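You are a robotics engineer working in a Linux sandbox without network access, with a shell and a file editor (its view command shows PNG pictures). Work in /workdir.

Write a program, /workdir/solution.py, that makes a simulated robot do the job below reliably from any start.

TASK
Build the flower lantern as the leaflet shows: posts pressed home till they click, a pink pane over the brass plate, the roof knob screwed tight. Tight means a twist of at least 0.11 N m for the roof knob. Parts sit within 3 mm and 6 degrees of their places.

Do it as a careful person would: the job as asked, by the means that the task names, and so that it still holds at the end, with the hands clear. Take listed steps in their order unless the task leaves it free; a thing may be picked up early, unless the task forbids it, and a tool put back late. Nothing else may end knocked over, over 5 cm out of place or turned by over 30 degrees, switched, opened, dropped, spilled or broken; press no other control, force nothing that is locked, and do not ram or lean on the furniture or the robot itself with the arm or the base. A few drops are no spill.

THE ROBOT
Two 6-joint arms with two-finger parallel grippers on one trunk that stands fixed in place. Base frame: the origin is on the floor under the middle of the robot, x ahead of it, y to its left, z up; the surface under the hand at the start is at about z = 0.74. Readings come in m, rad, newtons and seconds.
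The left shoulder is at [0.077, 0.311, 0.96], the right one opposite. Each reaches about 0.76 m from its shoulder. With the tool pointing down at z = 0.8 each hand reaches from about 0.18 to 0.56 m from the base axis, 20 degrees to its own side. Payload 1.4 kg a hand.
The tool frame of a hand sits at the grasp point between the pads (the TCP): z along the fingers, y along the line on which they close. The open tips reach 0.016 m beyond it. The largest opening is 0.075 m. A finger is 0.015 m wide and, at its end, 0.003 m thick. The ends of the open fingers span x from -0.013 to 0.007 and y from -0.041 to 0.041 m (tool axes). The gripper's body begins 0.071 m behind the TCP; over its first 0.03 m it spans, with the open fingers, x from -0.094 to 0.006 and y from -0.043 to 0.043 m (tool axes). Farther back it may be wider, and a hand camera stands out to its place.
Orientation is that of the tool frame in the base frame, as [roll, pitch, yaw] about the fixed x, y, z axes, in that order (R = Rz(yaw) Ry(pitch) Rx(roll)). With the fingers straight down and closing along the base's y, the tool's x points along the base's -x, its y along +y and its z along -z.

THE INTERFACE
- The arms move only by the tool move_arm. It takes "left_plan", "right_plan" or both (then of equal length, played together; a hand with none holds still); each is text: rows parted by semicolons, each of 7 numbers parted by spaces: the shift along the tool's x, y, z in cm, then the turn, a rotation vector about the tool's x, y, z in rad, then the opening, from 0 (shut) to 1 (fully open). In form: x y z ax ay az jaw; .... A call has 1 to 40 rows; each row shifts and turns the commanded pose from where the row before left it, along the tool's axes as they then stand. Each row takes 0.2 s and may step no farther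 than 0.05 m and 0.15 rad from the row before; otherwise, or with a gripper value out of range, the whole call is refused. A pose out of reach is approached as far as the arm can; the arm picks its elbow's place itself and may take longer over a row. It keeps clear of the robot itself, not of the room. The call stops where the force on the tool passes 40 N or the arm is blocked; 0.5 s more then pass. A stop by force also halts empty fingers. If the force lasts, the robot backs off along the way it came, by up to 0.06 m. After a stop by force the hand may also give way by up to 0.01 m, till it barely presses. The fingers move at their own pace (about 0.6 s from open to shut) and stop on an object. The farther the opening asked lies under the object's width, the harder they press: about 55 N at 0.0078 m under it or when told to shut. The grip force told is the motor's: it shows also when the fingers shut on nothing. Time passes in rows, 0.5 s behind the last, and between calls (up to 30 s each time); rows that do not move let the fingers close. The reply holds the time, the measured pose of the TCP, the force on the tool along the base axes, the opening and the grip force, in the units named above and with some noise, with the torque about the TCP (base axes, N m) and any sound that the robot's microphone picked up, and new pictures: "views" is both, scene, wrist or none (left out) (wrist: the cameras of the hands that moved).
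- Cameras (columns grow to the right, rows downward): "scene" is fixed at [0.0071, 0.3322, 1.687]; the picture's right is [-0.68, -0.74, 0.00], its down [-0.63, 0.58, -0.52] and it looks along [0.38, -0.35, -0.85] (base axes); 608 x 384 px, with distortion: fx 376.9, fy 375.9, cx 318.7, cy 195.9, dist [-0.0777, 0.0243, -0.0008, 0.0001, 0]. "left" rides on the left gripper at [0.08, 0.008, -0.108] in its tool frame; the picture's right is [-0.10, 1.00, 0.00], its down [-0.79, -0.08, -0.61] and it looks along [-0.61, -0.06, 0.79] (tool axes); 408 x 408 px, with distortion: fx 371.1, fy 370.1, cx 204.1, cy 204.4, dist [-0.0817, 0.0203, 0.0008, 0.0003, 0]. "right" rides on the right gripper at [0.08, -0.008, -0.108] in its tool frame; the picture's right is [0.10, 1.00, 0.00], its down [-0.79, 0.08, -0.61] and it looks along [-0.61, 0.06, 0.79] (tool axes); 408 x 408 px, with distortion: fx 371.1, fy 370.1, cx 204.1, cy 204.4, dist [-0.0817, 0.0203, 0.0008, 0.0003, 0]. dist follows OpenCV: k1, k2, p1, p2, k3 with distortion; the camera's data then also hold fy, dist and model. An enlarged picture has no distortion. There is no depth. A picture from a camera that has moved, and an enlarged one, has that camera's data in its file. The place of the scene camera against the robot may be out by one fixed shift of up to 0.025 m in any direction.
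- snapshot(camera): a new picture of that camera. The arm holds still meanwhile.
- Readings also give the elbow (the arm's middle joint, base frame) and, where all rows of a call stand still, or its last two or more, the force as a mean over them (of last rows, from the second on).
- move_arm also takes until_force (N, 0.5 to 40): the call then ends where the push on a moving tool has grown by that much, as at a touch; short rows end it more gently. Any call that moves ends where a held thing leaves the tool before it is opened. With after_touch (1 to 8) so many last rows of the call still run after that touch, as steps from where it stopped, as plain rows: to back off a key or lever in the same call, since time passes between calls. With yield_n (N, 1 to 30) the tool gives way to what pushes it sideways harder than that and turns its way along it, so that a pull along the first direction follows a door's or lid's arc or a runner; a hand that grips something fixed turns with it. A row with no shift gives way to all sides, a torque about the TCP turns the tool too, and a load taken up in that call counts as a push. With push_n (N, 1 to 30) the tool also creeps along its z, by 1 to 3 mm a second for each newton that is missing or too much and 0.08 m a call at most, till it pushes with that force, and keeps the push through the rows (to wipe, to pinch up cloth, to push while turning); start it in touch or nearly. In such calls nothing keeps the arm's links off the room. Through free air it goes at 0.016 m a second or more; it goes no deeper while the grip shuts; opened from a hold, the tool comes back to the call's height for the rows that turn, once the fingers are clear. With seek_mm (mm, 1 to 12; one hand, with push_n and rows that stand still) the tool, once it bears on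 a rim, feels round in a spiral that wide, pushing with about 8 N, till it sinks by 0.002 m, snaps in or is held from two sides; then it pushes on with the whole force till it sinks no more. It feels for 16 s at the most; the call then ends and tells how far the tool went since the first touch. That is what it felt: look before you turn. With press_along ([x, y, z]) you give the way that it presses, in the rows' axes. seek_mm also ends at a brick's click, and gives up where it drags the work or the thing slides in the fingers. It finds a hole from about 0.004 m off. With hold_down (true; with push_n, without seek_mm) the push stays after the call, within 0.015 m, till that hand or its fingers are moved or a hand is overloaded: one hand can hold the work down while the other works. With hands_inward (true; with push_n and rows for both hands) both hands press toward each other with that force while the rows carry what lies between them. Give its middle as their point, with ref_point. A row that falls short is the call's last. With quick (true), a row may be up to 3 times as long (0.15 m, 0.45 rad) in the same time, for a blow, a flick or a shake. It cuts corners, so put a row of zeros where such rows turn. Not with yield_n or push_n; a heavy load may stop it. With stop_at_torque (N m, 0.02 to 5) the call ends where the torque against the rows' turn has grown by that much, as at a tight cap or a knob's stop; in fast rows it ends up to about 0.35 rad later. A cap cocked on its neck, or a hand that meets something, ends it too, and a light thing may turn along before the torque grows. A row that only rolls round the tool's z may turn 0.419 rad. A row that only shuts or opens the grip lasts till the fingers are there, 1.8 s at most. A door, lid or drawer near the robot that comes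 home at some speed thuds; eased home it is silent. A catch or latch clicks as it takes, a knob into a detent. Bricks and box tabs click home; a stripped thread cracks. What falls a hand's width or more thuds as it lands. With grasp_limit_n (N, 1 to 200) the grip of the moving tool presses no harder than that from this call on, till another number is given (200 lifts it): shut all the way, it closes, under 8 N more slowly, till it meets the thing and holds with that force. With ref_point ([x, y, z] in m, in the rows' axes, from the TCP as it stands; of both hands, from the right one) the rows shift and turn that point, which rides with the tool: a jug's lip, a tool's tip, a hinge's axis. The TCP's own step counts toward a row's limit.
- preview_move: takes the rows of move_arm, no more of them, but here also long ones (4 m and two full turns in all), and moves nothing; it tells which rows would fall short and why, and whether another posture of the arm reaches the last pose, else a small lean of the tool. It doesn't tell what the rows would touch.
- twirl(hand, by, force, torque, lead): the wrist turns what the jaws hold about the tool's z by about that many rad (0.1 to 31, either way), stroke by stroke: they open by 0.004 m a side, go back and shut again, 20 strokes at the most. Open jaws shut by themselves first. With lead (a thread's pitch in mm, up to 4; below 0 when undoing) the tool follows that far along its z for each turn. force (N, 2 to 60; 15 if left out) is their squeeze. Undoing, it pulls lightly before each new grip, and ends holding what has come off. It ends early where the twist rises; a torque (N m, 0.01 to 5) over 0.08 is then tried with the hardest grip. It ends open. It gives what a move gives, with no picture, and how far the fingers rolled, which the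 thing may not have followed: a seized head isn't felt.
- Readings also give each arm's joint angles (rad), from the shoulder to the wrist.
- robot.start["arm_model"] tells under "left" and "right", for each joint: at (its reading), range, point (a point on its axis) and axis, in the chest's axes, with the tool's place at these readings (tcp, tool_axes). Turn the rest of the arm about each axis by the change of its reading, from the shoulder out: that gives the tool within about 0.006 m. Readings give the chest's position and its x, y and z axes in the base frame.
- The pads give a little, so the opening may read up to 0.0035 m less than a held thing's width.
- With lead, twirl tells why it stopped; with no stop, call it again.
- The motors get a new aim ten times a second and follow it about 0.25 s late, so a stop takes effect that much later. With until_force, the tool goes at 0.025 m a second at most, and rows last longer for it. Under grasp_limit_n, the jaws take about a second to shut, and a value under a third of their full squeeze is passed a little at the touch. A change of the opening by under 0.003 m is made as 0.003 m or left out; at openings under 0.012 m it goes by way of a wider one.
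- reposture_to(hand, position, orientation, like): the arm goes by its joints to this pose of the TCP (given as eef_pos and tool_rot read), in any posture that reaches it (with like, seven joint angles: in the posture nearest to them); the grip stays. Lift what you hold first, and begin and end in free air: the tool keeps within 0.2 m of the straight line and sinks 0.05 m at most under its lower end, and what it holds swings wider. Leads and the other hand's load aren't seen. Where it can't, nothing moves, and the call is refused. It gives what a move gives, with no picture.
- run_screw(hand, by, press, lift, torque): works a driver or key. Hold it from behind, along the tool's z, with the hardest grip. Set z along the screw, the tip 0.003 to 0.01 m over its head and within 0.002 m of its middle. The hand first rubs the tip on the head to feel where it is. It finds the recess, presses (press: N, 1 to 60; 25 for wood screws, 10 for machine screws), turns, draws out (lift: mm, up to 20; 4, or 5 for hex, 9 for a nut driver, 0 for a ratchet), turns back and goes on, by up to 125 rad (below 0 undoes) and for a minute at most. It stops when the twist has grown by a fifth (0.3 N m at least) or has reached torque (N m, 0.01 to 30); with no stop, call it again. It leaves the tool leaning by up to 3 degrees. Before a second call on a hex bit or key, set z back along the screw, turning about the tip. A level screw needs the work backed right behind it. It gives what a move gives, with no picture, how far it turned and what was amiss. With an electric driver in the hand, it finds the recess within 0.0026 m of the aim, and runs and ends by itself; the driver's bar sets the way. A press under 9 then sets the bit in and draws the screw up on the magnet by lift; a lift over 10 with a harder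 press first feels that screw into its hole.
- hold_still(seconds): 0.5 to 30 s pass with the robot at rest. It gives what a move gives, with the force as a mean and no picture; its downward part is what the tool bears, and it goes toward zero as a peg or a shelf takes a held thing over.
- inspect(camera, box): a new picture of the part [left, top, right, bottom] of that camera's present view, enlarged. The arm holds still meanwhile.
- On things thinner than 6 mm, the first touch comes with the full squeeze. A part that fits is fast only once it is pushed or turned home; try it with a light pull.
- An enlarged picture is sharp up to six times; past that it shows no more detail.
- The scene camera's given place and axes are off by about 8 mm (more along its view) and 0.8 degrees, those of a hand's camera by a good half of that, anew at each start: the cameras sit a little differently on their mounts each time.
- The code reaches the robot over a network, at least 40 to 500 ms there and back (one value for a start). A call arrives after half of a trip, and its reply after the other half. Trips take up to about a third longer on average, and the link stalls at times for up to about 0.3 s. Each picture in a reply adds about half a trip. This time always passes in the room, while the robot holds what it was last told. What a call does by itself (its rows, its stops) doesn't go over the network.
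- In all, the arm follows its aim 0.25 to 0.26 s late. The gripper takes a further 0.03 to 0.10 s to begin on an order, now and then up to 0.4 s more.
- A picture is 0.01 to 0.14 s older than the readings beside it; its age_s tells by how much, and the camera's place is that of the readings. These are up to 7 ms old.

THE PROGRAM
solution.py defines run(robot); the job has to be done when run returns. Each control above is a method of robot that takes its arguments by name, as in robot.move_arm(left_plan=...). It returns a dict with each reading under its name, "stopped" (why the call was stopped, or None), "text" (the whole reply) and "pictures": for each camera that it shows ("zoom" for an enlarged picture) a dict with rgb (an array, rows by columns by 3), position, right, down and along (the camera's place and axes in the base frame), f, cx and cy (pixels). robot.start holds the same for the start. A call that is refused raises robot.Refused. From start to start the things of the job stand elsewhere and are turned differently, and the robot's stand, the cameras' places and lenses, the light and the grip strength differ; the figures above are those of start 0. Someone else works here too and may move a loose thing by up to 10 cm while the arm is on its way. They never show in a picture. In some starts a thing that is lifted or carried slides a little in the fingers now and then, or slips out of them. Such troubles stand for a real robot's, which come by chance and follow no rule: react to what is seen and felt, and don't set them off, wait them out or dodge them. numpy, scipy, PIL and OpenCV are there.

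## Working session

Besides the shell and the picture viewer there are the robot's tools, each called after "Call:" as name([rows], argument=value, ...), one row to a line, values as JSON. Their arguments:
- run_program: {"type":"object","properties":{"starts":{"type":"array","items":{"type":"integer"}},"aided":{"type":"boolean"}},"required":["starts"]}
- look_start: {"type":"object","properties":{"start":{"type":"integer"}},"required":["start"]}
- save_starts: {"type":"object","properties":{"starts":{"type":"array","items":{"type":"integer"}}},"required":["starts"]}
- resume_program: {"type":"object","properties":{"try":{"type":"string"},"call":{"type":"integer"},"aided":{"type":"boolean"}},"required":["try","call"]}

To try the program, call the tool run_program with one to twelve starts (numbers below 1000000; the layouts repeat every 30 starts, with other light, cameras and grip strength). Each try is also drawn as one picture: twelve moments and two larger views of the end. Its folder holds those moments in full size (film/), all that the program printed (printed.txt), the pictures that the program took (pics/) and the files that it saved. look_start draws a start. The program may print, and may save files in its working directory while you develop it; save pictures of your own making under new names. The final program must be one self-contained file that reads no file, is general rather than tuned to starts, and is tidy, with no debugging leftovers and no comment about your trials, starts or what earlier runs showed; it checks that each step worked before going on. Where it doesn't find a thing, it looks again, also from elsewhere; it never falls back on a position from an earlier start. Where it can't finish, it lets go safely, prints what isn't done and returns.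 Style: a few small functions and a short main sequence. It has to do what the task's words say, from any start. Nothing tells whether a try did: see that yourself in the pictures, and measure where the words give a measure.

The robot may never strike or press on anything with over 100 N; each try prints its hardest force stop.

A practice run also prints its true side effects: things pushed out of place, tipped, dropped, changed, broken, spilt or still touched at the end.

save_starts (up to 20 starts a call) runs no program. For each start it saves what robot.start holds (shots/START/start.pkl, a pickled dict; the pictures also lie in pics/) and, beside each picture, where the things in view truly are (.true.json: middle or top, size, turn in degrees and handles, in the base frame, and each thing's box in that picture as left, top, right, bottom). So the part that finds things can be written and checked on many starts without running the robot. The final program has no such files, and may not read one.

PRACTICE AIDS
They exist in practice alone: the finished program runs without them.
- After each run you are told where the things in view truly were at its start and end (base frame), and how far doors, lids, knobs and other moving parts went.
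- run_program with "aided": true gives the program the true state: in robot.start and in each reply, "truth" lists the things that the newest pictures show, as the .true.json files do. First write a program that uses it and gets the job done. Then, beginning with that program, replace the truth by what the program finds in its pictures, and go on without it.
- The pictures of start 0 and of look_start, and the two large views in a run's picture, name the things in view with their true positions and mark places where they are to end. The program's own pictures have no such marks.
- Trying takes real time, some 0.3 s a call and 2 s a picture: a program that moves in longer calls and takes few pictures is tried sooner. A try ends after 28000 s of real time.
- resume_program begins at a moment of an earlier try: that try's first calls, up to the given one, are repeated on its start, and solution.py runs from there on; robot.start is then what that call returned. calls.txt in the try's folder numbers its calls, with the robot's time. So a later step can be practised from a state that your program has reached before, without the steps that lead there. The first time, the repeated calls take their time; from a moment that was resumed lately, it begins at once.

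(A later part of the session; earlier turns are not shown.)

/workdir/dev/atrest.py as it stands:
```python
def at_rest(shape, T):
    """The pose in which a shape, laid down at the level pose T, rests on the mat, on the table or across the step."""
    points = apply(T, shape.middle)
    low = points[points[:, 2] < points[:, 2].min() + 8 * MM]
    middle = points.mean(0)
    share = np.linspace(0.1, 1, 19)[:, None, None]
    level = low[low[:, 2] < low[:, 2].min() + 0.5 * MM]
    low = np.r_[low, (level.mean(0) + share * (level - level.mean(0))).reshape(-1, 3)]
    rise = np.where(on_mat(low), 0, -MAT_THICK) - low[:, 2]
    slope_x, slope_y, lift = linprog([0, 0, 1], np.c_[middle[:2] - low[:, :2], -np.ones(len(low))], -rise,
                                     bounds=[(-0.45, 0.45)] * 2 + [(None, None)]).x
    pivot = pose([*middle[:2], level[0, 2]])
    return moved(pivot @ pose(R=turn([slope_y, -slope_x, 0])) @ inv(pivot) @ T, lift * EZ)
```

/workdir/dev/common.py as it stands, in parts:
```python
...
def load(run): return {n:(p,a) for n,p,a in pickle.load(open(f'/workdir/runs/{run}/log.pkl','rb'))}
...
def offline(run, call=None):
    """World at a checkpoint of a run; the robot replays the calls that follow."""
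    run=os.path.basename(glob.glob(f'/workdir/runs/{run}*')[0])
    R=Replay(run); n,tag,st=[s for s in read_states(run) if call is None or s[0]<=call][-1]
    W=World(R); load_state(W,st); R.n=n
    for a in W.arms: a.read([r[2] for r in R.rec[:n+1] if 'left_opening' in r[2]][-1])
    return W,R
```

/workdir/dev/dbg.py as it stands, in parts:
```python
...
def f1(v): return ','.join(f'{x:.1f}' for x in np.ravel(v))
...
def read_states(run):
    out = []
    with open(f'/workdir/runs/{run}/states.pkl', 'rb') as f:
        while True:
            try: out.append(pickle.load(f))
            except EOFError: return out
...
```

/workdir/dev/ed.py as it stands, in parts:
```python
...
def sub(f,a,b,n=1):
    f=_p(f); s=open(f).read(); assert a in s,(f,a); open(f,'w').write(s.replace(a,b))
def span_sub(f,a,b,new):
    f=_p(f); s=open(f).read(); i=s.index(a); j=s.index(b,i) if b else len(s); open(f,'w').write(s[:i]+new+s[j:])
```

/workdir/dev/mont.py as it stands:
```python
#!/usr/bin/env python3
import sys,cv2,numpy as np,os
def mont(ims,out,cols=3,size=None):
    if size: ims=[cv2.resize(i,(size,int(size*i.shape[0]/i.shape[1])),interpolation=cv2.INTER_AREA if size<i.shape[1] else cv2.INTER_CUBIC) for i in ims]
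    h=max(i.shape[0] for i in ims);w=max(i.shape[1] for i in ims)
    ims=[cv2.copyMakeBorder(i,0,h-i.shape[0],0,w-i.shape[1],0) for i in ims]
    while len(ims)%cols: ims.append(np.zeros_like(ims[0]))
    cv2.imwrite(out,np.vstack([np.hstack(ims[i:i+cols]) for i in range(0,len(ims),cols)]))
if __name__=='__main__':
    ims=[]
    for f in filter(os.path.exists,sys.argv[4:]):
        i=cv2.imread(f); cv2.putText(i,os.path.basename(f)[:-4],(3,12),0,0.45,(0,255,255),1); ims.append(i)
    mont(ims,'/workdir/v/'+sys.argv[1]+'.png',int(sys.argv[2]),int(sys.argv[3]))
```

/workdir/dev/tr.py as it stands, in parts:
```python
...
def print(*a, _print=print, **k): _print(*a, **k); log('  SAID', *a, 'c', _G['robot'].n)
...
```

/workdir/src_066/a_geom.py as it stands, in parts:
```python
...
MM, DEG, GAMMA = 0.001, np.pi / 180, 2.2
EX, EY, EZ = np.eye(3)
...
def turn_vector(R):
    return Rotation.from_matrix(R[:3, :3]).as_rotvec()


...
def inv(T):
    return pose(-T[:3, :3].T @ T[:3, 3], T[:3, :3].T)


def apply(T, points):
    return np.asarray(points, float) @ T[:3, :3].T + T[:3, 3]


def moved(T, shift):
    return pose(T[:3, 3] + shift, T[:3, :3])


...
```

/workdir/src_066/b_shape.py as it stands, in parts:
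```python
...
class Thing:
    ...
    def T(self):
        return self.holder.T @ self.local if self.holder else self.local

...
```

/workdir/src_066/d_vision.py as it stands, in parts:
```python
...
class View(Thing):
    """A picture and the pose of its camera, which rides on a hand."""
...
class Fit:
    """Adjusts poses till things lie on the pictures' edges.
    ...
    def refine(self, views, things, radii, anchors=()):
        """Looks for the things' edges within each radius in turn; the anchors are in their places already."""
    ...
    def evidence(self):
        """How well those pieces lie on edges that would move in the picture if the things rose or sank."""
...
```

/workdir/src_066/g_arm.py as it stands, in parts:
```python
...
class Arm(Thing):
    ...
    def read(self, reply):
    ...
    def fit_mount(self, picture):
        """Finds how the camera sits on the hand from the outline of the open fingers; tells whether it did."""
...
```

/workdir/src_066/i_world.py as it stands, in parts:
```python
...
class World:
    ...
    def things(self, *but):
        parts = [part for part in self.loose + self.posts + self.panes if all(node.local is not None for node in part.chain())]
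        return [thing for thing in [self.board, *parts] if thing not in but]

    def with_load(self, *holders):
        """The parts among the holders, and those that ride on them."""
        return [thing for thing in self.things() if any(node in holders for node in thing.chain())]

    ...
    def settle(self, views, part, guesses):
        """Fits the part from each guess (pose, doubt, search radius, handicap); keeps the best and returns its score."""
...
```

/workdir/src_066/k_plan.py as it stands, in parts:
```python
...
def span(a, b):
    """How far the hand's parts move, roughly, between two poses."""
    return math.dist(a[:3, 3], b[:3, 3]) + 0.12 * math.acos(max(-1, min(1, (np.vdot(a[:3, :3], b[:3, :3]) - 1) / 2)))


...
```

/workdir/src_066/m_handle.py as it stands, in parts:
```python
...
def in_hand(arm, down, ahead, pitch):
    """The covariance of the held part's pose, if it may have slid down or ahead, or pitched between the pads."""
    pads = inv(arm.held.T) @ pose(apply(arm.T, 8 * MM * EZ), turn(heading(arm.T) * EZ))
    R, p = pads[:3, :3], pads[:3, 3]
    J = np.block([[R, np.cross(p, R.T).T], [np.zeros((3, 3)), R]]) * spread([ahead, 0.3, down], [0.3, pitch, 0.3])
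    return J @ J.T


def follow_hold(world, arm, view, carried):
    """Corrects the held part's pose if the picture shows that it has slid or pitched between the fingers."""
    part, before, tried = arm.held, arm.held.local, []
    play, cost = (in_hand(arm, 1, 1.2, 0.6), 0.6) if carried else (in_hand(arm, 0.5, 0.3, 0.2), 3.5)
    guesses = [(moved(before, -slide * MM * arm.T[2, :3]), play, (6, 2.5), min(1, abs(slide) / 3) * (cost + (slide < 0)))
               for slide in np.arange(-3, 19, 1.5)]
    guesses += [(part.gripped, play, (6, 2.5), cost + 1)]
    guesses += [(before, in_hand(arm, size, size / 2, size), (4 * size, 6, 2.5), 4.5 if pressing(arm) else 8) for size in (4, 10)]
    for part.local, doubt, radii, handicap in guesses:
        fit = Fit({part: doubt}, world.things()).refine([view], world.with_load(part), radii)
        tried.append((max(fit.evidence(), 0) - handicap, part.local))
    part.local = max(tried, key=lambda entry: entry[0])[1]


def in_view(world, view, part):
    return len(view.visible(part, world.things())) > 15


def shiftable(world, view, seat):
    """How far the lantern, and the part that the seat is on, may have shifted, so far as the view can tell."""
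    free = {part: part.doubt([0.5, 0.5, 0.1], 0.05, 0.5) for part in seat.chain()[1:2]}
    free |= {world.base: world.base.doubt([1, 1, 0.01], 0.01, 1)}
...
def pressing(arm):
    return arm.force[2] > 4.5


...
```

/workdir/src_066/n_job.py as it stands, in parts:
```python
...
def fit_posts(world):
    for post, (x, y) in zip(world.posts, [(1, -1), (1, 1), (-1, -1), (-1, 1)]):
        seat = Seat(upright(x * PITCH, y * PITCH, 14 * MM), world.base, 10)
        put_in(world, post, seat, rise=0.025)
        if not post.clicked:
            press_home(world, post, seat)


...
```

```bash
cd /workdir/dev; cat > t93.py <<'E'
"""the pick's own sequence of fits on pictures of a clean run, from several first guesses"""
from common import *
from PIL import Image
W,R=offline('067_start619',234); arm=W.arms[1]; part=arm.held; base=part.local
def pic(n):
    p=json.load(open(f'/workdir/runs/066_start619/pics/{n}.json')); p['rgb']=np.array(Image.open(f'/workdir/runs/066_start619/pics/{n}.png').convert('RGB')); return p
m=arm.mount; arm.mount=inv(arm.reading)@arm.reading@m
print('mount',f1(m[:3,3]/MM)); arm.fit_mount(pic('009_right')); print('own',f1(arm.mount[:3,3]/MM),f1(turn_vector(inv(m)@arm.mount)/DEG))
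W.base.local=moved(W.base.local,[0,0.3,0])
for names in (('282','284','286','288'),('339','341','343','345')):
  for dz in (-3,-1.5,0,1.5,3,5):
    for dx in (-2,0,2):
        part.local=moved(base,[dx*MM,0,dz*MM]); out=[]
        v=[View(pic(n+'_right'),arm.mount,arm) for n in names]
        W.settle(v[:1],part,[(part.local,in_hand(arm,.7,1.5,1),8,0)]); part.gripped=part.local
        show=lambda: out.append(f1((part.local[:3,3]-base[:3,3])/MM)+' p%.1f'%(turn_vector(part.local@inv(base))[1]/DEG)); show()
        for view in v[1:]: follow_hold(W,arm,view,True); show()
        print(names[0],dz,dx,' | '.join(out),flush=True)
E
timeout 500 python3 t93.py
```

```text
mount 72.8,-8.1,-105.5
own 72.9,-8.1,-105.6 -0.0,-0.0,0.0
282 -3 -2 -2.4,0.0,-2.9 p-0.1 | 0.1,-0.2,15.4 p-0.5 | 2.4,-0.4,28.5 p-0.4 | 2.6,-0.4,28.4 p-0.3
282 -3 0 -0.6,-0.2,-2.8 p0.1 | 0.8,-0.3,1.8 p0.3 | 0.9,-0.3,1.4 p0.1 | 0.7,-0.3,1.5 p0.1
282 -3 2 -0.5,-0.2,-2.5 p-0.7 | 0.9,-0.3,1.3 p-0.1 | 0.9,-0.3,1.4 p0.0 | 0.7,-0.3,1.5 p0.1
282 -1.5 -2 -0.9,-0.1,-1.9 p0.8 | 0.6,-0.3,2.6 p1.1 | 0.6,-0.3,2.8 p1.2 | 0.5,-0.3,2.8 p1.3
282 -1.5 0 -1.1,-0.1,-1.2 p-0.0 | 0.7,-0.3,1.8 p0.3 | 0.8,-0.3,1.7 p0.2 | 0.7,-0.3,1.7 p0.2
282 -1.5 2 0.4,-0.3,-1.2 p-0.4 | 1.0,-0.3,0.8 p-0.3 | 1.0,-0.2,1.0 p-0.1 | 0.8,-0.3,1.3 p-0.1
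282 0 -2 -1.4,-0.0,-0.1 p0.3 | 0.5,-0.3,2.6 p1.0 | 0.6,-0.3,2.6 p1.1 | 0.5,-0.3,2.6 p1.1
282 0 0 -1.5,-0.1,0.3 p-0.4 | 1.2,-0.3,15.4 p-0.3 | 3.1,-0.5,25.8 p-0.0 | 6.7,-0.8,35.8 p0.8
282 0 2 2.6,-0.4,0.2 p0.3 | 1.1,-0.3,0.9 p-0.2 | 1.0,-0.2,1.1 p-0.1 | 0.8,-0.3,1.3 p-0.0
282 1.5 -2 -2.0,0.1,1.8 p-0.4 | 1.0,-0.3,16.4 p-0.1 | 3.0,-0.4,26.4 p0.2 | 6.6,-0.8,36.5 p0.9
282 1.5 0 -1.9,-0.0,1.9 p-1.2 | 0.0,-0.2,15.4 p-1.3 | 2.3,-0.4,33.4 p-1.6 | 2.4,-0.5,33.4 p-1.5
282 1.5 2 0.4,-0.3,1.5 p-0.1 | 0.9,-0.3,1.4 p0.0 | 0.9,-0.3,1.5 p0.1 | 0.7,-0.3,1.6 p0.1
282 3 -2 -2.4,0.2,3.2 p-0.7 | -0.2,-0.1,16.4 p-0.7 | 2.2,-0.3,34.3 p-1.2 | 2.6,-0.5,34.1 p-1.1
282 3 0 -2.2,0.1,3.1 p-0.7 | -0.2,-0.1,16.4 p-0.8 | 2.2,-0.3,34.2 p-1.2 | 2.6,-0.5,34.1 p-1.1
282 3 2 0.3,-0.2,2.4 p0.3 | 0.8,-0.3,1.6 p0.3 | 0.8,-0.3,1.6 p0.2 | 0.7,-0.3,1.7 p0.2
282 5 -2 -2.7,0.2,4.2 p-0.2 | 0.0,-0.1,20.0 p-0.2 | 2.8,-0.4,26.9 p0.4 | 3.0,-0.5,26.5 p0.5
282 5 0 -0.7,-0.1,4.8 p0.3 | 0.5,-0.3,2.7 p1.0 | 0.6,-0.3,2.7 p1.1 | 0.5,-0.3,2.7 p1.2
282 5 2 1.7,-0.3,5.3 p-0.5 | 0.8,-0.3,1.4 p-0.0 | 0.9,-0.3,1.4 p0.1 | 0.7,-0.3,1.5 p0.1
339 -3 -2 -1.9,0.1,-2.7 p-0.2 | -0.1,0.0,15.8 p-0.8 | 2.3,-0.2,25.9 p-0.7 | 4.0,-0.4,32.9 p-0.4
339 -3 0 -0.0,-0.2,-3.0 p0.5 | 1.4,-0.2,1.3 p0.7 | 1.5,-0.2,1.3 p0.8 | 1.5,-0.2,1.2 p0.7
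339 -3 2 -0.3,-0.2,-2.4 p-0.6 | 1.6,-0.2,0.4 p-0.0 | 1.7,-0.2,0.4 p-0.0 | 1.7,-0.2,0.4 p-0.0
339 -1.5 -2 -2.1,0.2,-1.9 p0.2 | -0.2,0.1,16.3 p-0.5 | 2.2,-0.1,26.4 p-0.4 | 4.5,-0.4,26.1 p0.4
339 -1.5 0 -0.6,-0.1,-1.3 p0.0 | 1.4,-0.2,1.1 p0.5 | 1.6,-0.2,0.6 p0.2 | 1.8,-0.2,0.2 p-0.1
339 -1.5 2 1.1,-0.3,-0.4 p-0.8 | 1.6,-0.2,0.2 p-0.2 | 1.7,-0.2,0.3 p-0.1 | 1.7,-0.2,0.3 p-0.0
339 0 -2 -1.1,0.0,0.1 p0.3 | 0.3,-0.1,10.7 p0.2 | -0.6,-0.0,8.4 p0.2 | -1.5,0.1,11.3 p-0.3
339 0 0 -1.4,0.0,0.9 p-1.4 | 0.1,-0.0,14.6 p-1.6 | 0.3,-0.1,14.7 p-1.4 | 0.5,-0.1,14.8 p-1.2
339 0 2 0.8,-0.2,0.4 p-0.5 | 1.6,-0.2,0.3 p-0.1 | 1.7,-0.2,0.3 p-0.0 | 1.7,-0.2,0.3 p-0.0
339 1.5 -2 -1.7,0.1,1.9 p-0.9 | -0.1,0.0,15.4 p-1.2 | 3.1,-0.3,22.7 p-0.5 | 4.6,-0.5,25.6 p0.1
339 1.5 0 -1.6,0.1,1.9 p-0.9 | -0.1,-0.0,15.4 p-1.2 | 2.1,-0.2,26.7 p-1.0 | 3.8,-0.4,28.5 p-0.6
339 1.5 2 0.4,-0.1,1.4 p-0.1 | 1.5,-0.1,0.8 p0.2 | 1.6,-0.2,0.6 p0.1 | 1.6,-0.2,0.5 p0.1
339 3 -2 -1.9,0.2,2.8 p-0.5 | -0.2,0.1,16.0 p-0.8 | 0.4,-0.1,15.7 p-0.6 | 4.0,-0.4,33.0 p-0.4
339 3 0 -1.9,0.2,2.7 p-0.6 | -0.2,0.0,16.0 p-0.8 | 0.4,-0.1,15.7 p-0.6 | 4.0,-0.4,33.0 p-0.4
339 3 2 2.0,-0.3,3.1 p0.4 | 1.6,-0.2,0.6 p0.1 | 1.6,-0.2,0.5 p0.1 | 1.7,-0.2,0.5 p0.0
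339 5 -2 -2.3,0.3,4.3 p0.1 | -0.4,0.2,17.1 p-0.2 | 2.1,-0.0,27.0 p-0.1 | 4.4,-0.4,26.6 p0.6
339 5 0 -0.9,0.1,5.2 p-0.4 | -0.1,0.0,15.8 p-0.9 | 2.3,-0.2,26.0 p-0.7 | 4.0,-0.4,33.0 p-0.4
339 5 2 1.5,-0.3,5.4 p-0.5 | 1.4,-0.2,0.9 p0.2 | 1.6,-0.2,0.6 p0.1 | 1.6,-0.2,0.5 p0.1
```

```bash
cd /workdir/dev; python3 - <<'E'
from ed import *
sub('m_handle.py','''    guesses += [(part.gripped, play, (6, 2.5), cost + 1)]
''','''    guesses += [(part.gripped, play, (6, 2.5), cost + 1)]
    if carried and part in world.posts:  # how far ahead a post sits in the fingers hardly shows before it is lifted
        guesses += [(moved(before, ahead * MM * np.cross(arm.T[2, :3], EY)), play, (6, 2.5), cost + 1) for ahead in (-2.5, 2.5)]
''')
E
cat > t94.py <<'E'
"""old and new slide check side by side on recorded post moves"""
from common import *
src=open('/workdir/src_066/m_handle.py').read(); ns=dict(globals()); exec(src[src.index('def follow_hold'):src.index('def in_view')],ns)
old,new=ns['follow_hold'],follow_hold
import common
N=[0,0]
def both(W,arm,view,carried):
    part=arm.held; b=part.local
    if carried and part in W.posts:
        new(W,arm,view,carried); n=part.local; part.local=b; old(W,arm,view,carried); N[0]+=1
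        d=(n[:3,3]-part.local[:3,3])/MM
        if np.abs(d).max()>.05: N[1]+=1; print(run,c,arm.side,'old',f1((part.local[:3,3]-b[:3,3])/MM),'new',f1((n[:3,3]-b[:3,3])/MM),flush=True)
    else: old(W,arm,view,carried)
common.follow_hold=both
class Done(BaseException): pass
def stop(*a): raise Done
common.enter=stop; common.press_home=lambda *a: None
for pre in sys.argv[1:]:
  for run in sorted(os.path.basename(d) for d in glob.glob(f'/workdir/runs/{pre}*')):
    for c in sorted({n for n,t,s in read_states(run) if t=='post'}):
        W,R=offline(run,c)
        for p in W.posts: p.leans=(2.5*EX,) if pre<'065' else p.leans
        try: fit_posts(W)
        except (Done,Diverged,Trouble): pass
print('checks, changed',N)
E
export OMP_NUM_THREADS=1; (timeout 420 python3 t93.py > /tmp/a.txt 2>&1; timeout 150 python3 t94.py 067 061 >> /tmp/a.txt 2>&1) & timeout 560 python3 t94.py 058 > /tmp/b.txt 2>&1; wait; cat /tmp/a.txt /tmp/b.txt
```

```text
mount 72.8,-8.1,-105.5
own 72.9,-8.1,-105.6 -0.0,-0.0,0.0
282 -3 -2 -2.4,0.0,-2.9 p-0.1 | 0.1,-0.2,15.4 p-0.5 | 2.4,-0.4,28.5 p-0.4 | 2.6,-0.4,28.4 p-0.3
282 -3 0 -0.6,-0.2,-2.8 p0.1 | 0.8,-0.3,1.8 p0.3 | 0.9,-0.3,1.4 p0.1 | 0.7,-0.3,1.5 p0.1
282 -3 2 -0.5,-0.2,-2.5 p-0.7 | 0.9,-0.3,1.3 p-0.1 | 0.9,-0.3,1.4 p0.0 | 0.7,-0.3,1.5 p0.1
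282 -1.5 -2 -0.9,-0.1,-1.9 p0.8 | 0.6,-0.3,2.6 p1.1 | 0.8,-0.3,2.1 p0.6 | 0.6,-0.3,2.1 p0.5
282 -1.5 0 -1.1,-0.1,-1.2 p-0.0 | 0.7,-0.3,1.8 p0.3 | 0.8,-0.3,1.7 p0.2 | 0.7,-0.3,1.7 p0.2
282 -1.5 2 0.4,-0.3,-1.2 p-0.4 | 1.0,-0.3,0.8 p-0.3 | 1.0,-0.2,1.0 p-0.1 | 0.8,-0.3,1.3 p-0.1
282 0 -2 -1.4,-0.0,-0.1 p0.3 | 0.5,-0.3,2.6 p1.0 | 0.8,-0.3,2.0 p0.5 | 0.6,-0.3,2.0 p0.4
282 0 0 -1.5,-0.1,0.3 p-0.4 | 1.0,-0.2,0.7 p-0.3 | 0.9,-0.2,1.4 p0.0 | 0.7,-0.3,1.5 p0.1
282 0 2 2.6,-0.4,0.2 p0.3 | 1.1,-0.3,0.9 p-0.2 | 1.0,-0.2,1.1 p-0.1 | 0.8,-0.3,1.3 p-0.0
282 1.5 -2 -2.0,0.1,1.8 p-0.4 | 0.9,-0.2,1.2 p-0.1 | 0.9,-0.2,1.4 p0.0 | 0.7,-0.3,1.5 p0.1
282 1.5 0 -1.9,-0.0,1.9 p-1.2 | 1.0,-0.2,0.8 p-0.4 | 0.9,-0.2,1.4 p0.0 | 0.7,-0.3,1.5 p0.1
282 1.5 2 0.4,-0.3,1.5 p-0.1 | 0.9,-0.3,1.4 p0.0 | 0.9,-0.3,1.5 p0.1 | 0.7,-0.3,1.6 p0.1
282 3 -2 -2.4,0.2,3.2 p-0.7 | 0.7,-0.2,1.5 p0.0 | 0.9,-0.2,1.5 p0.1 | 0.7,-0.3,1.6 p0.1
282 3 0 -2.2,0.1,3.1 p-0.7 | 0.8,-0.2,1.5 p0.0 | 0.9,-0.2,1.5 p0.1 | 0.7,-0.3,1.6 p0.1
282 3 2 0.3,-0.2,2.4 p0.3 | 0.8,-0.3,1.6 p0.3 | 0.8,-0.3,1.6 p0.2 | 0.7,-0.3,1.7 p0.2
282 5 -2 -2.7,0.2,4.2 p-0.2 | 0.0,-0.1,20.0 p-0.2 | 2.8,-0.4,26.9 p0.4 | 3.0,-0.5,26.5 p0.5
282 5 0 -0.7,-0.1,4.8 p0.3 | 0.5,-0.3,2.7 p1.0 | 0.8,-0.3,2.1 p0.5 | 0.6,-0.3,2.0 p0.4
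282 5 2 1.7,-0.3,5.3 p-0.5 | 0.8,-0.3,1.4 p-0.0 | 0.9,-0.3,1.4 p0.1 | 0.7,-0.3,1.5 p0.1
339 -3 -2 -1.9,0.1,-2.7 p-0.2 | -0.1,0.0,15.8 p-0.8 | 2.3,-0.2,25.9 p-0.7 | 4.0,-0.4,32.9 p-0.4
339 -3 0 -0.0,-0.2,-3.0 p0.5 | 1.4,-0.2,1.3 p0.7 | 1.7,-0.2,0.6 p0.2 | 1.6,-0.2,0.5 p0.1
339 -3 2 -0.3,-0.2,-2.4 p-0.6 | 1.6,-0.2,0.4 p-0.0 | 1.7,-0.2,0.4 p-0.0 | 1.7,-0.2,0.4 p-0.0
339 -1.5 -2 -2.1,0.2,-1.9 p0.2 | -0.2,0.1,16.3 p-0.5 | 2.2,-0.1,26.4 p-0.4 | 4.5,-0.4,26.1 p0.4
339 -1.5 0 -0.6,-0.1,-1.3 p0.0 | 1.4,-0.2,1.1 p0.5 | 1.7,-0.2,0.4 p0.1 | 1.7,-0.2,0.4 p0.0
339 -1.5 2 1.1,-0.3,-0.4 p-0.8 | 1.6,-0.2,0.2 p-0.2 | 1.7,-0.2,0.3 p-0.1 | 1.7,-0.2,0.3 p-0.0
339 0 -2 -1.1,0.0,0.1 p0.3 | 1.6,-0.1,0.5 p0.1 | 1.6,-0.2,0.4 p0.0 | 1.7,-0.2,0.4 p0.0
339 0 0 -1.4,0.0,0.9 p-1.4 | 1.7,-0.1,-0.2 p-0.4 | 1.7,-0.2,0.1 p-0.2 | 1.7,-0.2,0.2 p-0.1
339 0 2 0.8,-0.2,0.4 p-0.5 | 1.6,-0.2,0.3 p-0.1 | 1.7,-0.2,0.3 p-0.0 | 1.7,-0.2,0.3 p-0.0
339 1.5 -2 -1.7,0.1,1.9 p-0.9 | 1.5,-0.1,0.5 p-0.1 | 1.6,-0.2,0.4 p0.0 | 1.7,-0.2,0.4 p-0.0
339 1.5 0 -1.6,0.1,1.9 p-0.9 | 1.5,-0.1,0.5 p-0.1 | 1.6,-0.2,0.4 p-0.0 | 1.7,-0.2,0.4 p-0.0
339 1.5 2 0.4,-0.1,1.4 p-0.1 | 1.5,-0.1,0.8 p0.2 | 1.6,-0.2,0.6 p0.1 | 1.6,-0.2,0.5 p0.1
339 3 -2 -1.9,0.2,2.8 p-0.5 | -0.2,0.1,16.0 p-0.8 | 0.4,-0.1,15.7 p-0.6 | 4.0,-0.4,33.0 p-0.4
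339 3 0 -1.9,0.2,2.7 p-0.6 | 1.3,-0.1,0.9 p0.2 | 1.6,-0.2,0.6 p0.1 | 1.6,-0.2,0.5 p0.1
339 3 2 2.0,-0.3,3.1 p0.4 | 1.6,-0.2,0.6 p0.1 | 1.6,-0.2,0.5 p0.1 | 1.7,-0.2,0.5 p0.0
339 5 -2 -2.3,0.3,4.3 p0.1 | -0.4,0.2,17.1 p-0.2 | 2.1,-0.0,27.0 p-0.1 | 4.4,-0.4,26.6 p0.6
339 5 0 -0.9,0.1,5.2 p-0.4 | -0.1,0.0,15.8 p-0.9 | 2.3,-0.2,26.0 p-0.7 | 4.0,-0.4,33.0 p-0.4
339 5 2 1.5,-0.3,5.4 p-0.5 | 1.4,-0.2,0.9 p0.2 | 1.6,-0.2,0.6 p0.1 | 1.6,-0.2,0.5 p0.1
067_start619 327 left old -0.1,0.2,-0.1 new 1.9,0.4,-1.2
067_start619 337 left old 0.2,-0.2,-0.1 new 2.1,0.1,-1.3
067_start619 337 right old 0.1,0.1,-0.1 new 0.3,0.1,-0.7
061_start511 227 left old 0.6,-0.0,-0.4 new 2.2,0.1,-1.4
061_start511 227 left old 0.4,0.1,-0.3 new 1.7,0.2,-1.3
061_start518 191 right old 0.2,-0.0,-0.4 new 0.3,-0.1,-0.8
061_start518 337 left old 0.6,0.0,2.9 new 1.8,0.4,-1.2
checks, changed [41, 7]
058_start455 311 left old -0.5,0.1,-0.0 new 2.1,0.2,-1.4
058_start459 213 left old 0.3,-0.2,-0.4 new 0.5,-0.2,-1.1
058_start459 213 left old 0.1,0.1,-0.2 new 0.3,0.1,-0.8
058_start459 291 left old -0.1,0.1,0.2 new 0.1,0.1,-0.3
058_start461 235 left old 0.4,0.1,-0.8 new 0.6,0.1,-1.3
058_start467 239 left old 0.1,-0.1,-0.1 new 0.3,-0.1,-0.7
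058_start470 147 right old -0.0,0.1,-0.1 new 0.3,0.1,-0.7
checks, changed [110, 7]
```

```bash
cd /workdir/dev; python3 - <<'E'
from ed import *
span_sub('m_handle.py','''    if carried and part in world.posts:  #''','''    guesses += [(before, in_hand(arm, size''','''    if carried and part in world.posts:  # how far ahead a post sits in the fingers hardly shows before it is lifted
        guesses += [(moved(before, MM * (ahead * np.cross(arm.T[2, :3], EY) + rise * arm.T[2, :3])), play, (6, 2.5), cost + 1)
                    for ahead in (-2.5, 2.5) for rise in (-3, 0, 3)]
''')
E
cat > t95.py <<'E'
"""error of the held post against the truth after the carried look, with the old and the new slide check"""
from common import *
import common
src=open('/workdir/src_066/m_handle.py').read(); ns=dict(globals()); exec(src[src.index('def follow_hold'):src.index('def in_view')],ns)
old,new,_w=ns['follow_hold'],follow_hold,watch
def tr(r):
    c=r.get('truth'); return [] if not c else c['things'] if isinstance(c,dict) else c
class Done(BaseException): pass
def w(W,arm,seat,close=False,carried=False):
    _w(W,arm,seat,close,carried); raise Done(arm.side,apply(arm.held.T,arm.held.centre))
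common.watch=w; common.press_home=lambda *a: None
E=[]
for pre in sys.argv[1:]:
  for run in sorted(os.path.basename(d) for d in glob.glob(f'/workdir/runs/{pre}*')):
    for c in sorted({n for n,t,s in read_states(run) if t=='post'}):
        out=[]
        for common.follow_hold in (old,new):
            W,R=offline(run,c)
            try: fit_posts(W)
            except (Diverged,Trouble): break
            except Done as d:
                side,mid=d.args
                p0=sorted(t['centre'] for t in tr(R.rec[0][2]) if t['name'].endswith('post'))
                if len(p0)<4: break
                origin=np.array(p0[0])-[.06,.15,.055]
                out.append(min(((mid+origin-t['centre'])/MM for t in tr(R.rec[R.n][2]) if t['name'].endswith('post')),key=np.linalg.norm))
        if len(out)==2:
            E.append(out)
            if np.abs(out[0]-out[1]).max()>.3: print(run,c,side,'old',f1(out[0]),'new',f1(out[1]),flush=True)
E=np.array(E); print(len(E),'rms old/new',np.sqrt((E**2).mean(0)))
E
export OMP_NUM_THREADS=1; (timeout 300 python3 t93.py | awk '{print $1,$2,$3,$(NF-1)}' | tr '\n' ';' > /tmp/a.txt 2>&1; timeout 250 python3 t95.py 067 061 >> /tmp/a.txt 2>&1) & timeout 560 python3 t95.py 058 > /tmp/b.txt 2>&1; wait; cat /tmp/a.txt /tmp/b.txt
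```

```text
mount 72.8,-8.1,-105.5  mount;own 72.9,-8.1,-105.6 -0.0,-0.0,0.0 72.9,-8.1,-105.6;282 -3 -2 2.6,-0.4,28.4;282 -3 0 0.7,-0.3,1.5;282 -3 2 0.7,-0.3,1.5;282 -1.5 -2 0.7,-0.3,1.6;282 -1.5 0 0.7,-0.3,1.5;282 -1.5 2 0.8,-0.3,1.3;282 0 -2 0.7,-0.3,1.6;282 0 0 0.7,-0.3,1.5;282 0 2 0.8,-0.3,1.3;282 1.5 -2 0.7,-0.3,1.5;282 1.5 0 0.7,-0.3,1.5;282 1.5 2 0.7,-0.3,1.6;282 3 -2 0.7,-0.3,1.6;282 3 0 0.7,-0.3,1.6;282 3 2 0.7,-0.3,1.7;282 5 -2 3.0,-0.5,26.5;282 5 0 0.7,-0.3,1.7;282 5 2 0.7,-0.3,1.5;339 -3 -2 1.7,-0.2,0.3;339 -3 0 1.7,-0.2,0.3;339 -3 2 1.7,-0.2,0.4;339 -1.5 -2 1.6,-0.2,0.5;339 -1.5 0 1.7,-0.2,0.2;339 -1.5 2 1.7,-0.2,0.3;339 0 -2 1.7,-0.2,0.4;339 0 0 1.7,-0.2,0.2;339 0 2 1.7,-0.2,0.3;339 1.5 -2 1.7,-0.2,0.4;339 1.5 0 1.7,-0.2,0.4;339 1.5 2 1.6,-0.2,0.5;339 3 -2 -1.9,0.2,12.4;339 3 0 1.6,-0.2,0.5;339 3 2 1.7,-0.2,0.3;339 5 -2 4.4,-0.4,26.6;339 5 0 1.7,-0.2,0.5;339 5 2 1.6,-0.2,0.5;067_start619 202 left old 0.3,0.5,0.0 new 0.4,2.7,2.5
067_start619 337 left old -0.3,-0.3,0.3 new -2.3,-0.1,0.8
061_start511 174 left old -0.2,0.3,-0.6 new -0.4,-2.2,-3.0
061_start511 227 left old 0.3,0.2,0.2 new 0.4,1.9,0.7
061_start514 321 left old 0.1,0.7,0.1 new 0.2,1.4,0.8
061_start518 337 left old -0.7,-0.7,0.1 new -2.4,0.9,0.9
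16 rms old/new [[0.56 0.61 0.32]
 [0.99 1.2  1.08]]
058_start453 301 left old 0.2,-0.4,-0.2 new 0.3,0.3,0.5
058_start455 311 left old -0.1,-1.5,-1.1 new -0.0,0.2,-0.8
058_start459 213 left old 0.7,-0.4,-1.1 new -0.6,-0.3,-0.1
058_start459 291 left old -0.4,0.4,-0.0 new -0.4,0.9,0.4
058_start461 235 left old 1.0,0.3,-0.2 new 1.0,0.9,0.3
058_start465 273 left old -0.1,1.1,-0.5 new -0.0,2.0,-0.2
058_start471 312 left old -0.2,-0.4,-0.7 new -0.1,0.3,-0.4
058_start473 167 left old -0.7,-0.2,-0.4 new -2.3,-0.0,1.7
058_start473 209 left old 0.1,1.6,0.1 new 0.1,1.9,0.2
058_start475 212 left old -0.1,0.8,0.3 new -0.1,1.3,0.5
51 rms old/new [[ 0.69  0.62 13.12]
 [ 0.76  0.68 13.12]]
```

```bash
cd /workdir/dev; cp ../src_066/m_handle.py ../src/m_handle.py; python3 - <<'E'
from ed import *
span_sub('m_handle.py','def follow_hold','def in_view','''def follow_hold(world, arm, view, carried):
    """Corrects the held part's pose if the picture shows that it has slid or pitched between the fingers."""
    def weigh(guesses):
        for part.local, doubt, radii, handicap in guesses:
            fit = Fit({part: doubt}, world.things()).refine([view], world.with_load(part), radii)
            tried.append((max(fit.evidence(), 0) - handicap, part.local))
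        part.local = max(tried, key=lambda entry: entry[0])[1]

    part, before, up, tried = arm.held, arm.held.local, arm.T[2, :3], []
    play, cost = (in_hand(arm, 1, 1.2, 0.6), 0.6) if carried else (in_hand(arm, 0.5, 0.3, 0.2), 3.5)
    guesses = [(moved(before, -slide * MM * up), play, (6, 2.5), min(1, abs(slide) / 3) * (cost + (slide < 0)))
               for slide in np.arange(-3, 19, 1.5)]
    guesses += [(part.gripped, play, (6, 2.5), cost + 1)]
    guesses += [(before, in_hand(arm, size, size / 2, size), (4 * size, 6, 2.5), 4.5 if pressing(arm) else 8) for size in (4, 10)]
    weigh(guesses)
    if carried and part in world.posts and span(before, part.local) > 6 * MM:  # it may only sit farther ahead or back
        weigh((moved(before, MM * (ahead * np.cross(up, EY) + rise * up)), play, (6, 2.5), cost)
              for ahead in (-3.5, -2, 2, 3.5) for rise in (-3, 0, 3))


''')
E
sed -i 's/^E=np.array(E).*/E=np.array(E); print(len(E),"median abs old, new",np.median(np.abs(E),0))/' t95.py
export OMP_NUM_THREADS=1; (timeout 300 python3 t93.py | awk '{print $1,$2,$3,$(NF-1)}' | tr '\n' ';' > /tmp/a.txt 2>&1; timeout 250 python3 t95.py 067 061 059 055 >> /tmp/a.txt 2>&1) & timeout 560 python3 t95.py 058 053 > /tmp/b.txt 2>&1; wait; cat /tmp/a.txt /tmp/b.txt; grep -h SHIFTED ../runs/05[3589]*/log.txt ../runs/06*/log.txt | awk -F'[ ,]+' '($5>6||$5<-6)' | wc -l
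```

```text
mount 72.8,-8.1,-105.5  mount;own 72.9,-8.1,-105.6 -0.0,-0.0,0.0 72.9,-8.1,-105.6;282 -3 -2 0.7,-0.3,1.5;282 -3 0 0.7,-0.3,1.5;282 -3 2 0.7,-0.3,1.5;282 -1.5 -2 0.5,-0.3,2.8;282 -1.5 0 0.7,-0.3,1.7;282 -1.5 2 0.8,-0.3,1.3;282 0 -2 0.5,-0.3,2.6;282 0 0 0.8,-0.3,1.3;282 0 2 0.8,-0.3,1.3;282 1.5 -2 0.7,-0.3,1.4;282 1.5 0 0.8,-0.3,1.3;282 1.5 2 0.7,-0.3,1.6;282 3 -2 0.7,-0.3,1.4;282 3 0 0.7,-0.3,1.4;282 3 2 0.7,-0.3,1.7;282 5 -2 0.7,-0.3,1.5;282 5 0 0.5,-0.3,2.7;282 5 2 0.7,-0.3,1.5;339 -3 -2 1.7,-0.2,0.4;339 -3 0 1.5,-0.2,1.2;339 -3 2 1.7,-0.2,0.4;339 -1.5 -2 1.7,-0.2,0.4;339 -1.5 0 1.8,-0.2,0.2;339 -1.5 2 1.7,-0.2,0.3;339 0 -2 1.7,-0.2,0.4;339 0 0 1.8,-0.1,0.1;339 0 2 1.7,-0.2,0.3;339 1.5 -2 1.7,-0.2,0.3;339 1.5 0 1.7,-0.2,0.3;339 1.5 2 1.6,-0.2,0.5;339 3 -2 1.7,-0.2,0.2;339 3 0 1.7,-0.2,0.2;339 3 2 1.7,-0.2,0.5;339 5 -2 1.6,-0.2,0.5;339 5 0 1.7,-0.2,0.4;339 5 2 1.6,-0.2,0.5;51 median abs old, new [[0.42 0.37 0.27]
 [0.42 0.37 0.27]]
7
```

```bash
cd /workdir/dev; cat > t96.py <<'E'
"""real slides, made by believing the post higher in the fingers than it is: old and new check"""
from common import *
import common
src=open('/workdir/src_066/m_handle.py').read(); ns=dict(globals()); exec(src[src.index('def follow_hold'):src.index('def in_view')],ns)
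old,new=ns['follow_hold'],follow_hold
S=[]
def both(W,arm,view,carried):
    part=arm.held; old(W,arm,view,carried)
    if carried and part in W.posts:
        true,g=part.local,part.gripped
        for slide in (8,13):
            row=[]
            for f in (old,new):
                part.local=part.gripped=moved(true,slide*MM*arm.T[2,:3]); f(W,arm,view,True); row.append(math.dist(part.local[:3,3],true[:3,3])/MM)
            S.append(row)
        part.local,part.gripped=true,g
common.follow_hold=both
class Done(BaseException): pass
def stop(*a): raise Done
common.enter=stop; common.press_home=lambda *a: None
for pre in sys.argv[1:]:
  for run in sorted(os.path.basename(d) for d in glob.glob(f'/workdir/runs/{pre}*')):
    for c in sorted({n for n,t,s in read_states(run) if t=='post'}):
        W,R=offline(run,c)
        try: fit_posts(W)
        except (Done,Diverged,Trouble): pass
S=np.array(S); print(len(S),'missed by over 3 mm, old/new:',(S>3).sum(0))
E
export OMP_NUM_THREADS=1; timeout 280 python3 t96.py 067 061 > /tmp/a.txt 2>&1 & timeout 280 python3 t96.py 058_start45 058_start46 > /tmp/b.txt 2>&1; wait; cat /tmp/a.txt /tmp/b.txt; ./build.py; python3 unused.py; diff ../solution_066.py ../solution.py
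```

```text
82 missed by over 3 mm, old/new: [ 8 15]
124 missed by over 3 mm, old/new: [4 6]
unused def run
[]
1599c1599,1605
<     part, before, tried = arm.held, arm.held.local, []
---
>     def weigh(guesses):
>         for part.local, doubt, radii, handicap in guesses:
>             fit = Fit({part: doubt}, world.things()).refine([view], world.with_load(part), radii)
>             tried.append((max(fit.evidence(), 0) - handicap, part.local))
>         part.local = max(tried, key=lambda entry: entry[0])[1]
> 
>     part, before, up, tried = arm.held, arm.held.local, arm.T[2, :3], []
1601c1607
<     guesses = [(moved(before, -slide * MM * arm.T[2, :3]), play, (6, 2.5), min(1, abs(slide) / 3) * (cost + (slide < 0)))
---
>     guesses = [(moved(before, -slide * MM * up), play, (6, 2.5), min(1, abs(slide) / 3) * (cost + (slide < 0)))
1605,1608c1611,1614
<     for part.local, doubt, radii, handicap in guesses:
<         fit = Fit({part: doubt}, world.things()).refine([view], world.with_load(part), radii)
<         tried.append((max(fit.evidence(), 0) - handicap, part.local))
<     part.local = max(tried, key=lambda entry: entry[0])[1]
---
>     weigh(guesses)
>     if carried and part in world.posts and span(before, part.local) > 6 * MM:  # it may only sit farther ahead or back
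>         weigh((moved(before, MM * (ahead * np.cross(up, EY) + rise * up)), play, (6, 2.5), cost)
>               for ahead in (-3.5, -2, 2, 3.5) for rise in (-3, 0, 3))
```

```bash
cd /workdir && ls -la solution*.py | tail -8 && diff solution.py solution_066.py; wc -l solution.py; ls; ls tries 2>/dev/null | tail -5
```

```text
-rw-r--r-- 1 agent agent 99624 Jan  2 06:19 solution.py
-rw-r--r-- 1 agent agent 94859 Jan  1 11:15 solution_052.py
-rw-r--r-- 1 agent agent 98063 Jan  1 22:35 solution_060.py
-rw-r--r-- 1 agent agent 99270 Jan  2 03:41 solution_066.py
1599,1605c1599
<     def weigh(guesses):
<         for part.local, doubt, radii, handicap in guesses:
<             fit = Fit({part: doubt}, world.things()).refine([view], world.with_load(part), radii)
<             tried.append((max(fit.evidence(), 0) - handicap, part.local))
<         part.local = max(tried, key=lambda entry: entry[0])[1]
< 
<     part, before, up, tried = arm.held, arm.held.local, arm.T[2, :3], []
---
>     part, before, tried = arm.held, arm.held.local, []
1607c1601
<     guesses = [(moved(before, -slide * MM * up), play, (6, 2.5), min(1, abs(slide) / 3) * (cost + (slide < 0)))
---
>     guesses = [(moved(before, -slide * MM * arm.T[2, :3]), play, (6, 2.5), min(1, abs(slide) / 3) * (cost + (slide < 0)))
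1611,1614c1605,1608
<     weigh(guesses)
<     if carried and part in world.posts and span(before, part.local) > 6 * MM:  # it may only sit farther ahead or back
<         weigh((moved(before, MM * (ahead * np.cross(up, EY) + rise * up)), play, (6, 2.5), cost)
<               for ahead in (-3.5, -2, 2, 3.5) for rise in (-3, 0, 3))
---
>     for part.local, doubt, radii, handicap in guesses:
>         fit = Fit({part: doubt}, world.things()).refine([view], world.with_load(part), radii)
>         tried.append((max(fit.evidence(), 0) - handicap, part.local))
>     part.local = max(tried, key=lambda entry: entry[0])[1]
2017 solution.py
dev
pics
runs
shots
solution.py
solution_052.py
solution_060.py
solution_066.py
src
src_036
src_044
src_048
src_049
src_050
src_051
src_052
src_053
src_055
src_058
src_060
src_066
start0
v
```

```bash
cd /workdir && cp solution.py dev/solution_untested_follow_hold.py && mkdir -p src_067 && cp src/* src_067/ 2>/dev/null; cp src_066/*.py src/ && cp solution_066.py solution.py && cmp solution.py solution_066.py && python3 -c "import ast;ast.parse(open('solution.py').read());print('ok')" && grep -nE "open\(|pickle|truth|imwrite|np\.save|np\.load|\.json" solution.py | head; ls runs | tail -4
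```

```text
ok
066_start621
066_start622
066_start623
067_start619
```

Call:
run_program(starts=[624,625])

```text
start 624: the program ran to its end; ended at 1159 s after 646 calls; force stops 0; side effects: none; picture: runs/068_start624/film.png
truly, at the start (base frame, m): candle cup middle [0.317, 0.021, 0.758], turned 144.0 degrees; battery candle middle [0.347, -0.22, 0.778], turned 32.0 degrees; flower pane middle [0.536, -0.252, 0.797], turned 0.0 degrees; flower pane middle [0.536, -0.312, 0.797], turned 0.0 degrees; flower pane middle [0.536, -0.432, 0.797], turned 0.0 degrees; flower pane middle [0.536, -0.372, 0.797], turned 0.0 degrees; top frame middle [0.414, 0.214, 0.753], turned -51.0 degrees; lantern roof middle [0.349, -0.464, 0.783], turned 158.0 degrees; lantern post middle [0.553, 0.23, 0.807], turned -90.0 degrees; lantern post middle [0.553, 0.17, 0.807], turned -90.0 degrees; lantern post middle [0.553, 0.11, 0.807], turned -90.0 degrees; lantern post middle [0.553, 0.05, 0.807], turned -90.0 degrees; roof knob middle [0.349, -0.282, 0.762], turned 176.0 degrees
truly, at the end (base frame, m): flower pane middle [0.413, -0.154, 0.821], turned 89.0 degrees; flower pane middle [0.369, -0.107, 0.821], turned -1.0 degrees; flower pane middle [0.367, -0.198, 0.821], turned -1.0 degrees; flower pane middle [0.323, -0.152, 0.821], turned 89.0 degrees; top frame middle [0.368, -0.153, 0.878], turned -1.0 degrees; lantern roof middle [0.369, -0.153, 0.911], turned 177.0 degrees; lantern post middle [0.324, -0.107, 0.821], turned 179.0 degrees; lantern post middle [0.322, -0.197, 0.821], turned 179.0 degrees; lantern post middle [0.414, -0.108, 0.821], turned 179.0 degrees; lantern post middle [0.412, -0.198, 0.821], turned 179.0 degrees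; roof knob middle [0.369, -0.153, 0.952], turned -52.0 degrees; lantern base middle [0.368, -0.152, 0.763], turned -91.0 degrees; work board middle [0.448, -0.1, 0.753], turned -90.0 degrees
The lantern is built.

start 625: the program ran to its end; ended at 1359 s after 696 calls; force stops 0; side effects: none; picture: runs/068_start625/film.png
truly, at the start (base frame, m): candle cup middle [0.294, 0.092, 0.757], turned -12.0 degrees; battery candle middle [0.345, -0.229, 0.778], turned -144.0 degrees; flower pane middle [0.536, -0.352, 0.797], turned 0.0 degrees; flower pane middle [0.536, -0.412, 0.797], turned 0.0 degrees; flower pane middle [0.536, -0.532, 0.797], turned 0.0 degrees; flower pane middle [0.536, -0.472, 0.797], turned 0.0 degrees; top frame middle [0.454, 0.103, 0.753], turned 79.0 degrees; lantern roof middle [0.353, -0.418, 0.783], turned 54.0 degrees; lantern post middle [0.553, 0.13, 0.807], turned -90.0 degrees; lantern post middle [0.553, 0.07, 0.807], turned -90.0 degrees; lantern post middle [0.553, 0.01, 0.807], turned -90.0 degrees; lantern post middle [0.553, -0.05, 0.807], turned -90.0 degrees; roof knob middle [0.328, -0.154, 0.762], turned 56.0 degrees; lantern base middle [0.493, -0.2, 0.763], turned -90.0 degrees; work board middle [0.448, -0.2, 0.753], turned -90.0 degrees; lantern leaflet middle [0.763, -0.224, 0.873], turned -89.0 degrees
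truly, at the end (base frame, m): candle cup middle [0.368, -0.163, 0.782], turned -57.0 degrees; battery candle middle [0.369, -0.163, 0.806], turned -143.0 degrees; flower pane middle [0.412, -0.163, 0.821], turned 89.0 degrees; flower pane middle [0.367, -0.118, 0.821], turned 0.0 degrees; flower pane middle [0.368, -0.207, 0.821], turned -1.0 degrees; flower pane middle [0.322, -0.162, 0.821], turned 89.0 degrees; top frame middle [0.368, -0.163, 0.878], turned 89.0 degrees; lantern roof middle [0.368, -0.163, 0.911], turned 88.0 degrees; lantern post middle [0.322, -0.117, 0.821], turned 180.0 degrees; lantern post middle [0.322, -0.207, 0.821], turned 179.0 degrees; lantern post middle [0.412, -0.118, 0.821], turned 180.0 degrees; lantern post middle [0.412, -0.208, 0.821], turned -91.0 degrees; roof knob middle [0.368, -0.163, 0.952], turned 129.0 degrees; lantern base middle [0.367, -0.162, 0.763], turned -90.0 degrees; work board middle [0.448, -0.2, 0.753], turned -90.0 degrees
The lantern is built.
```

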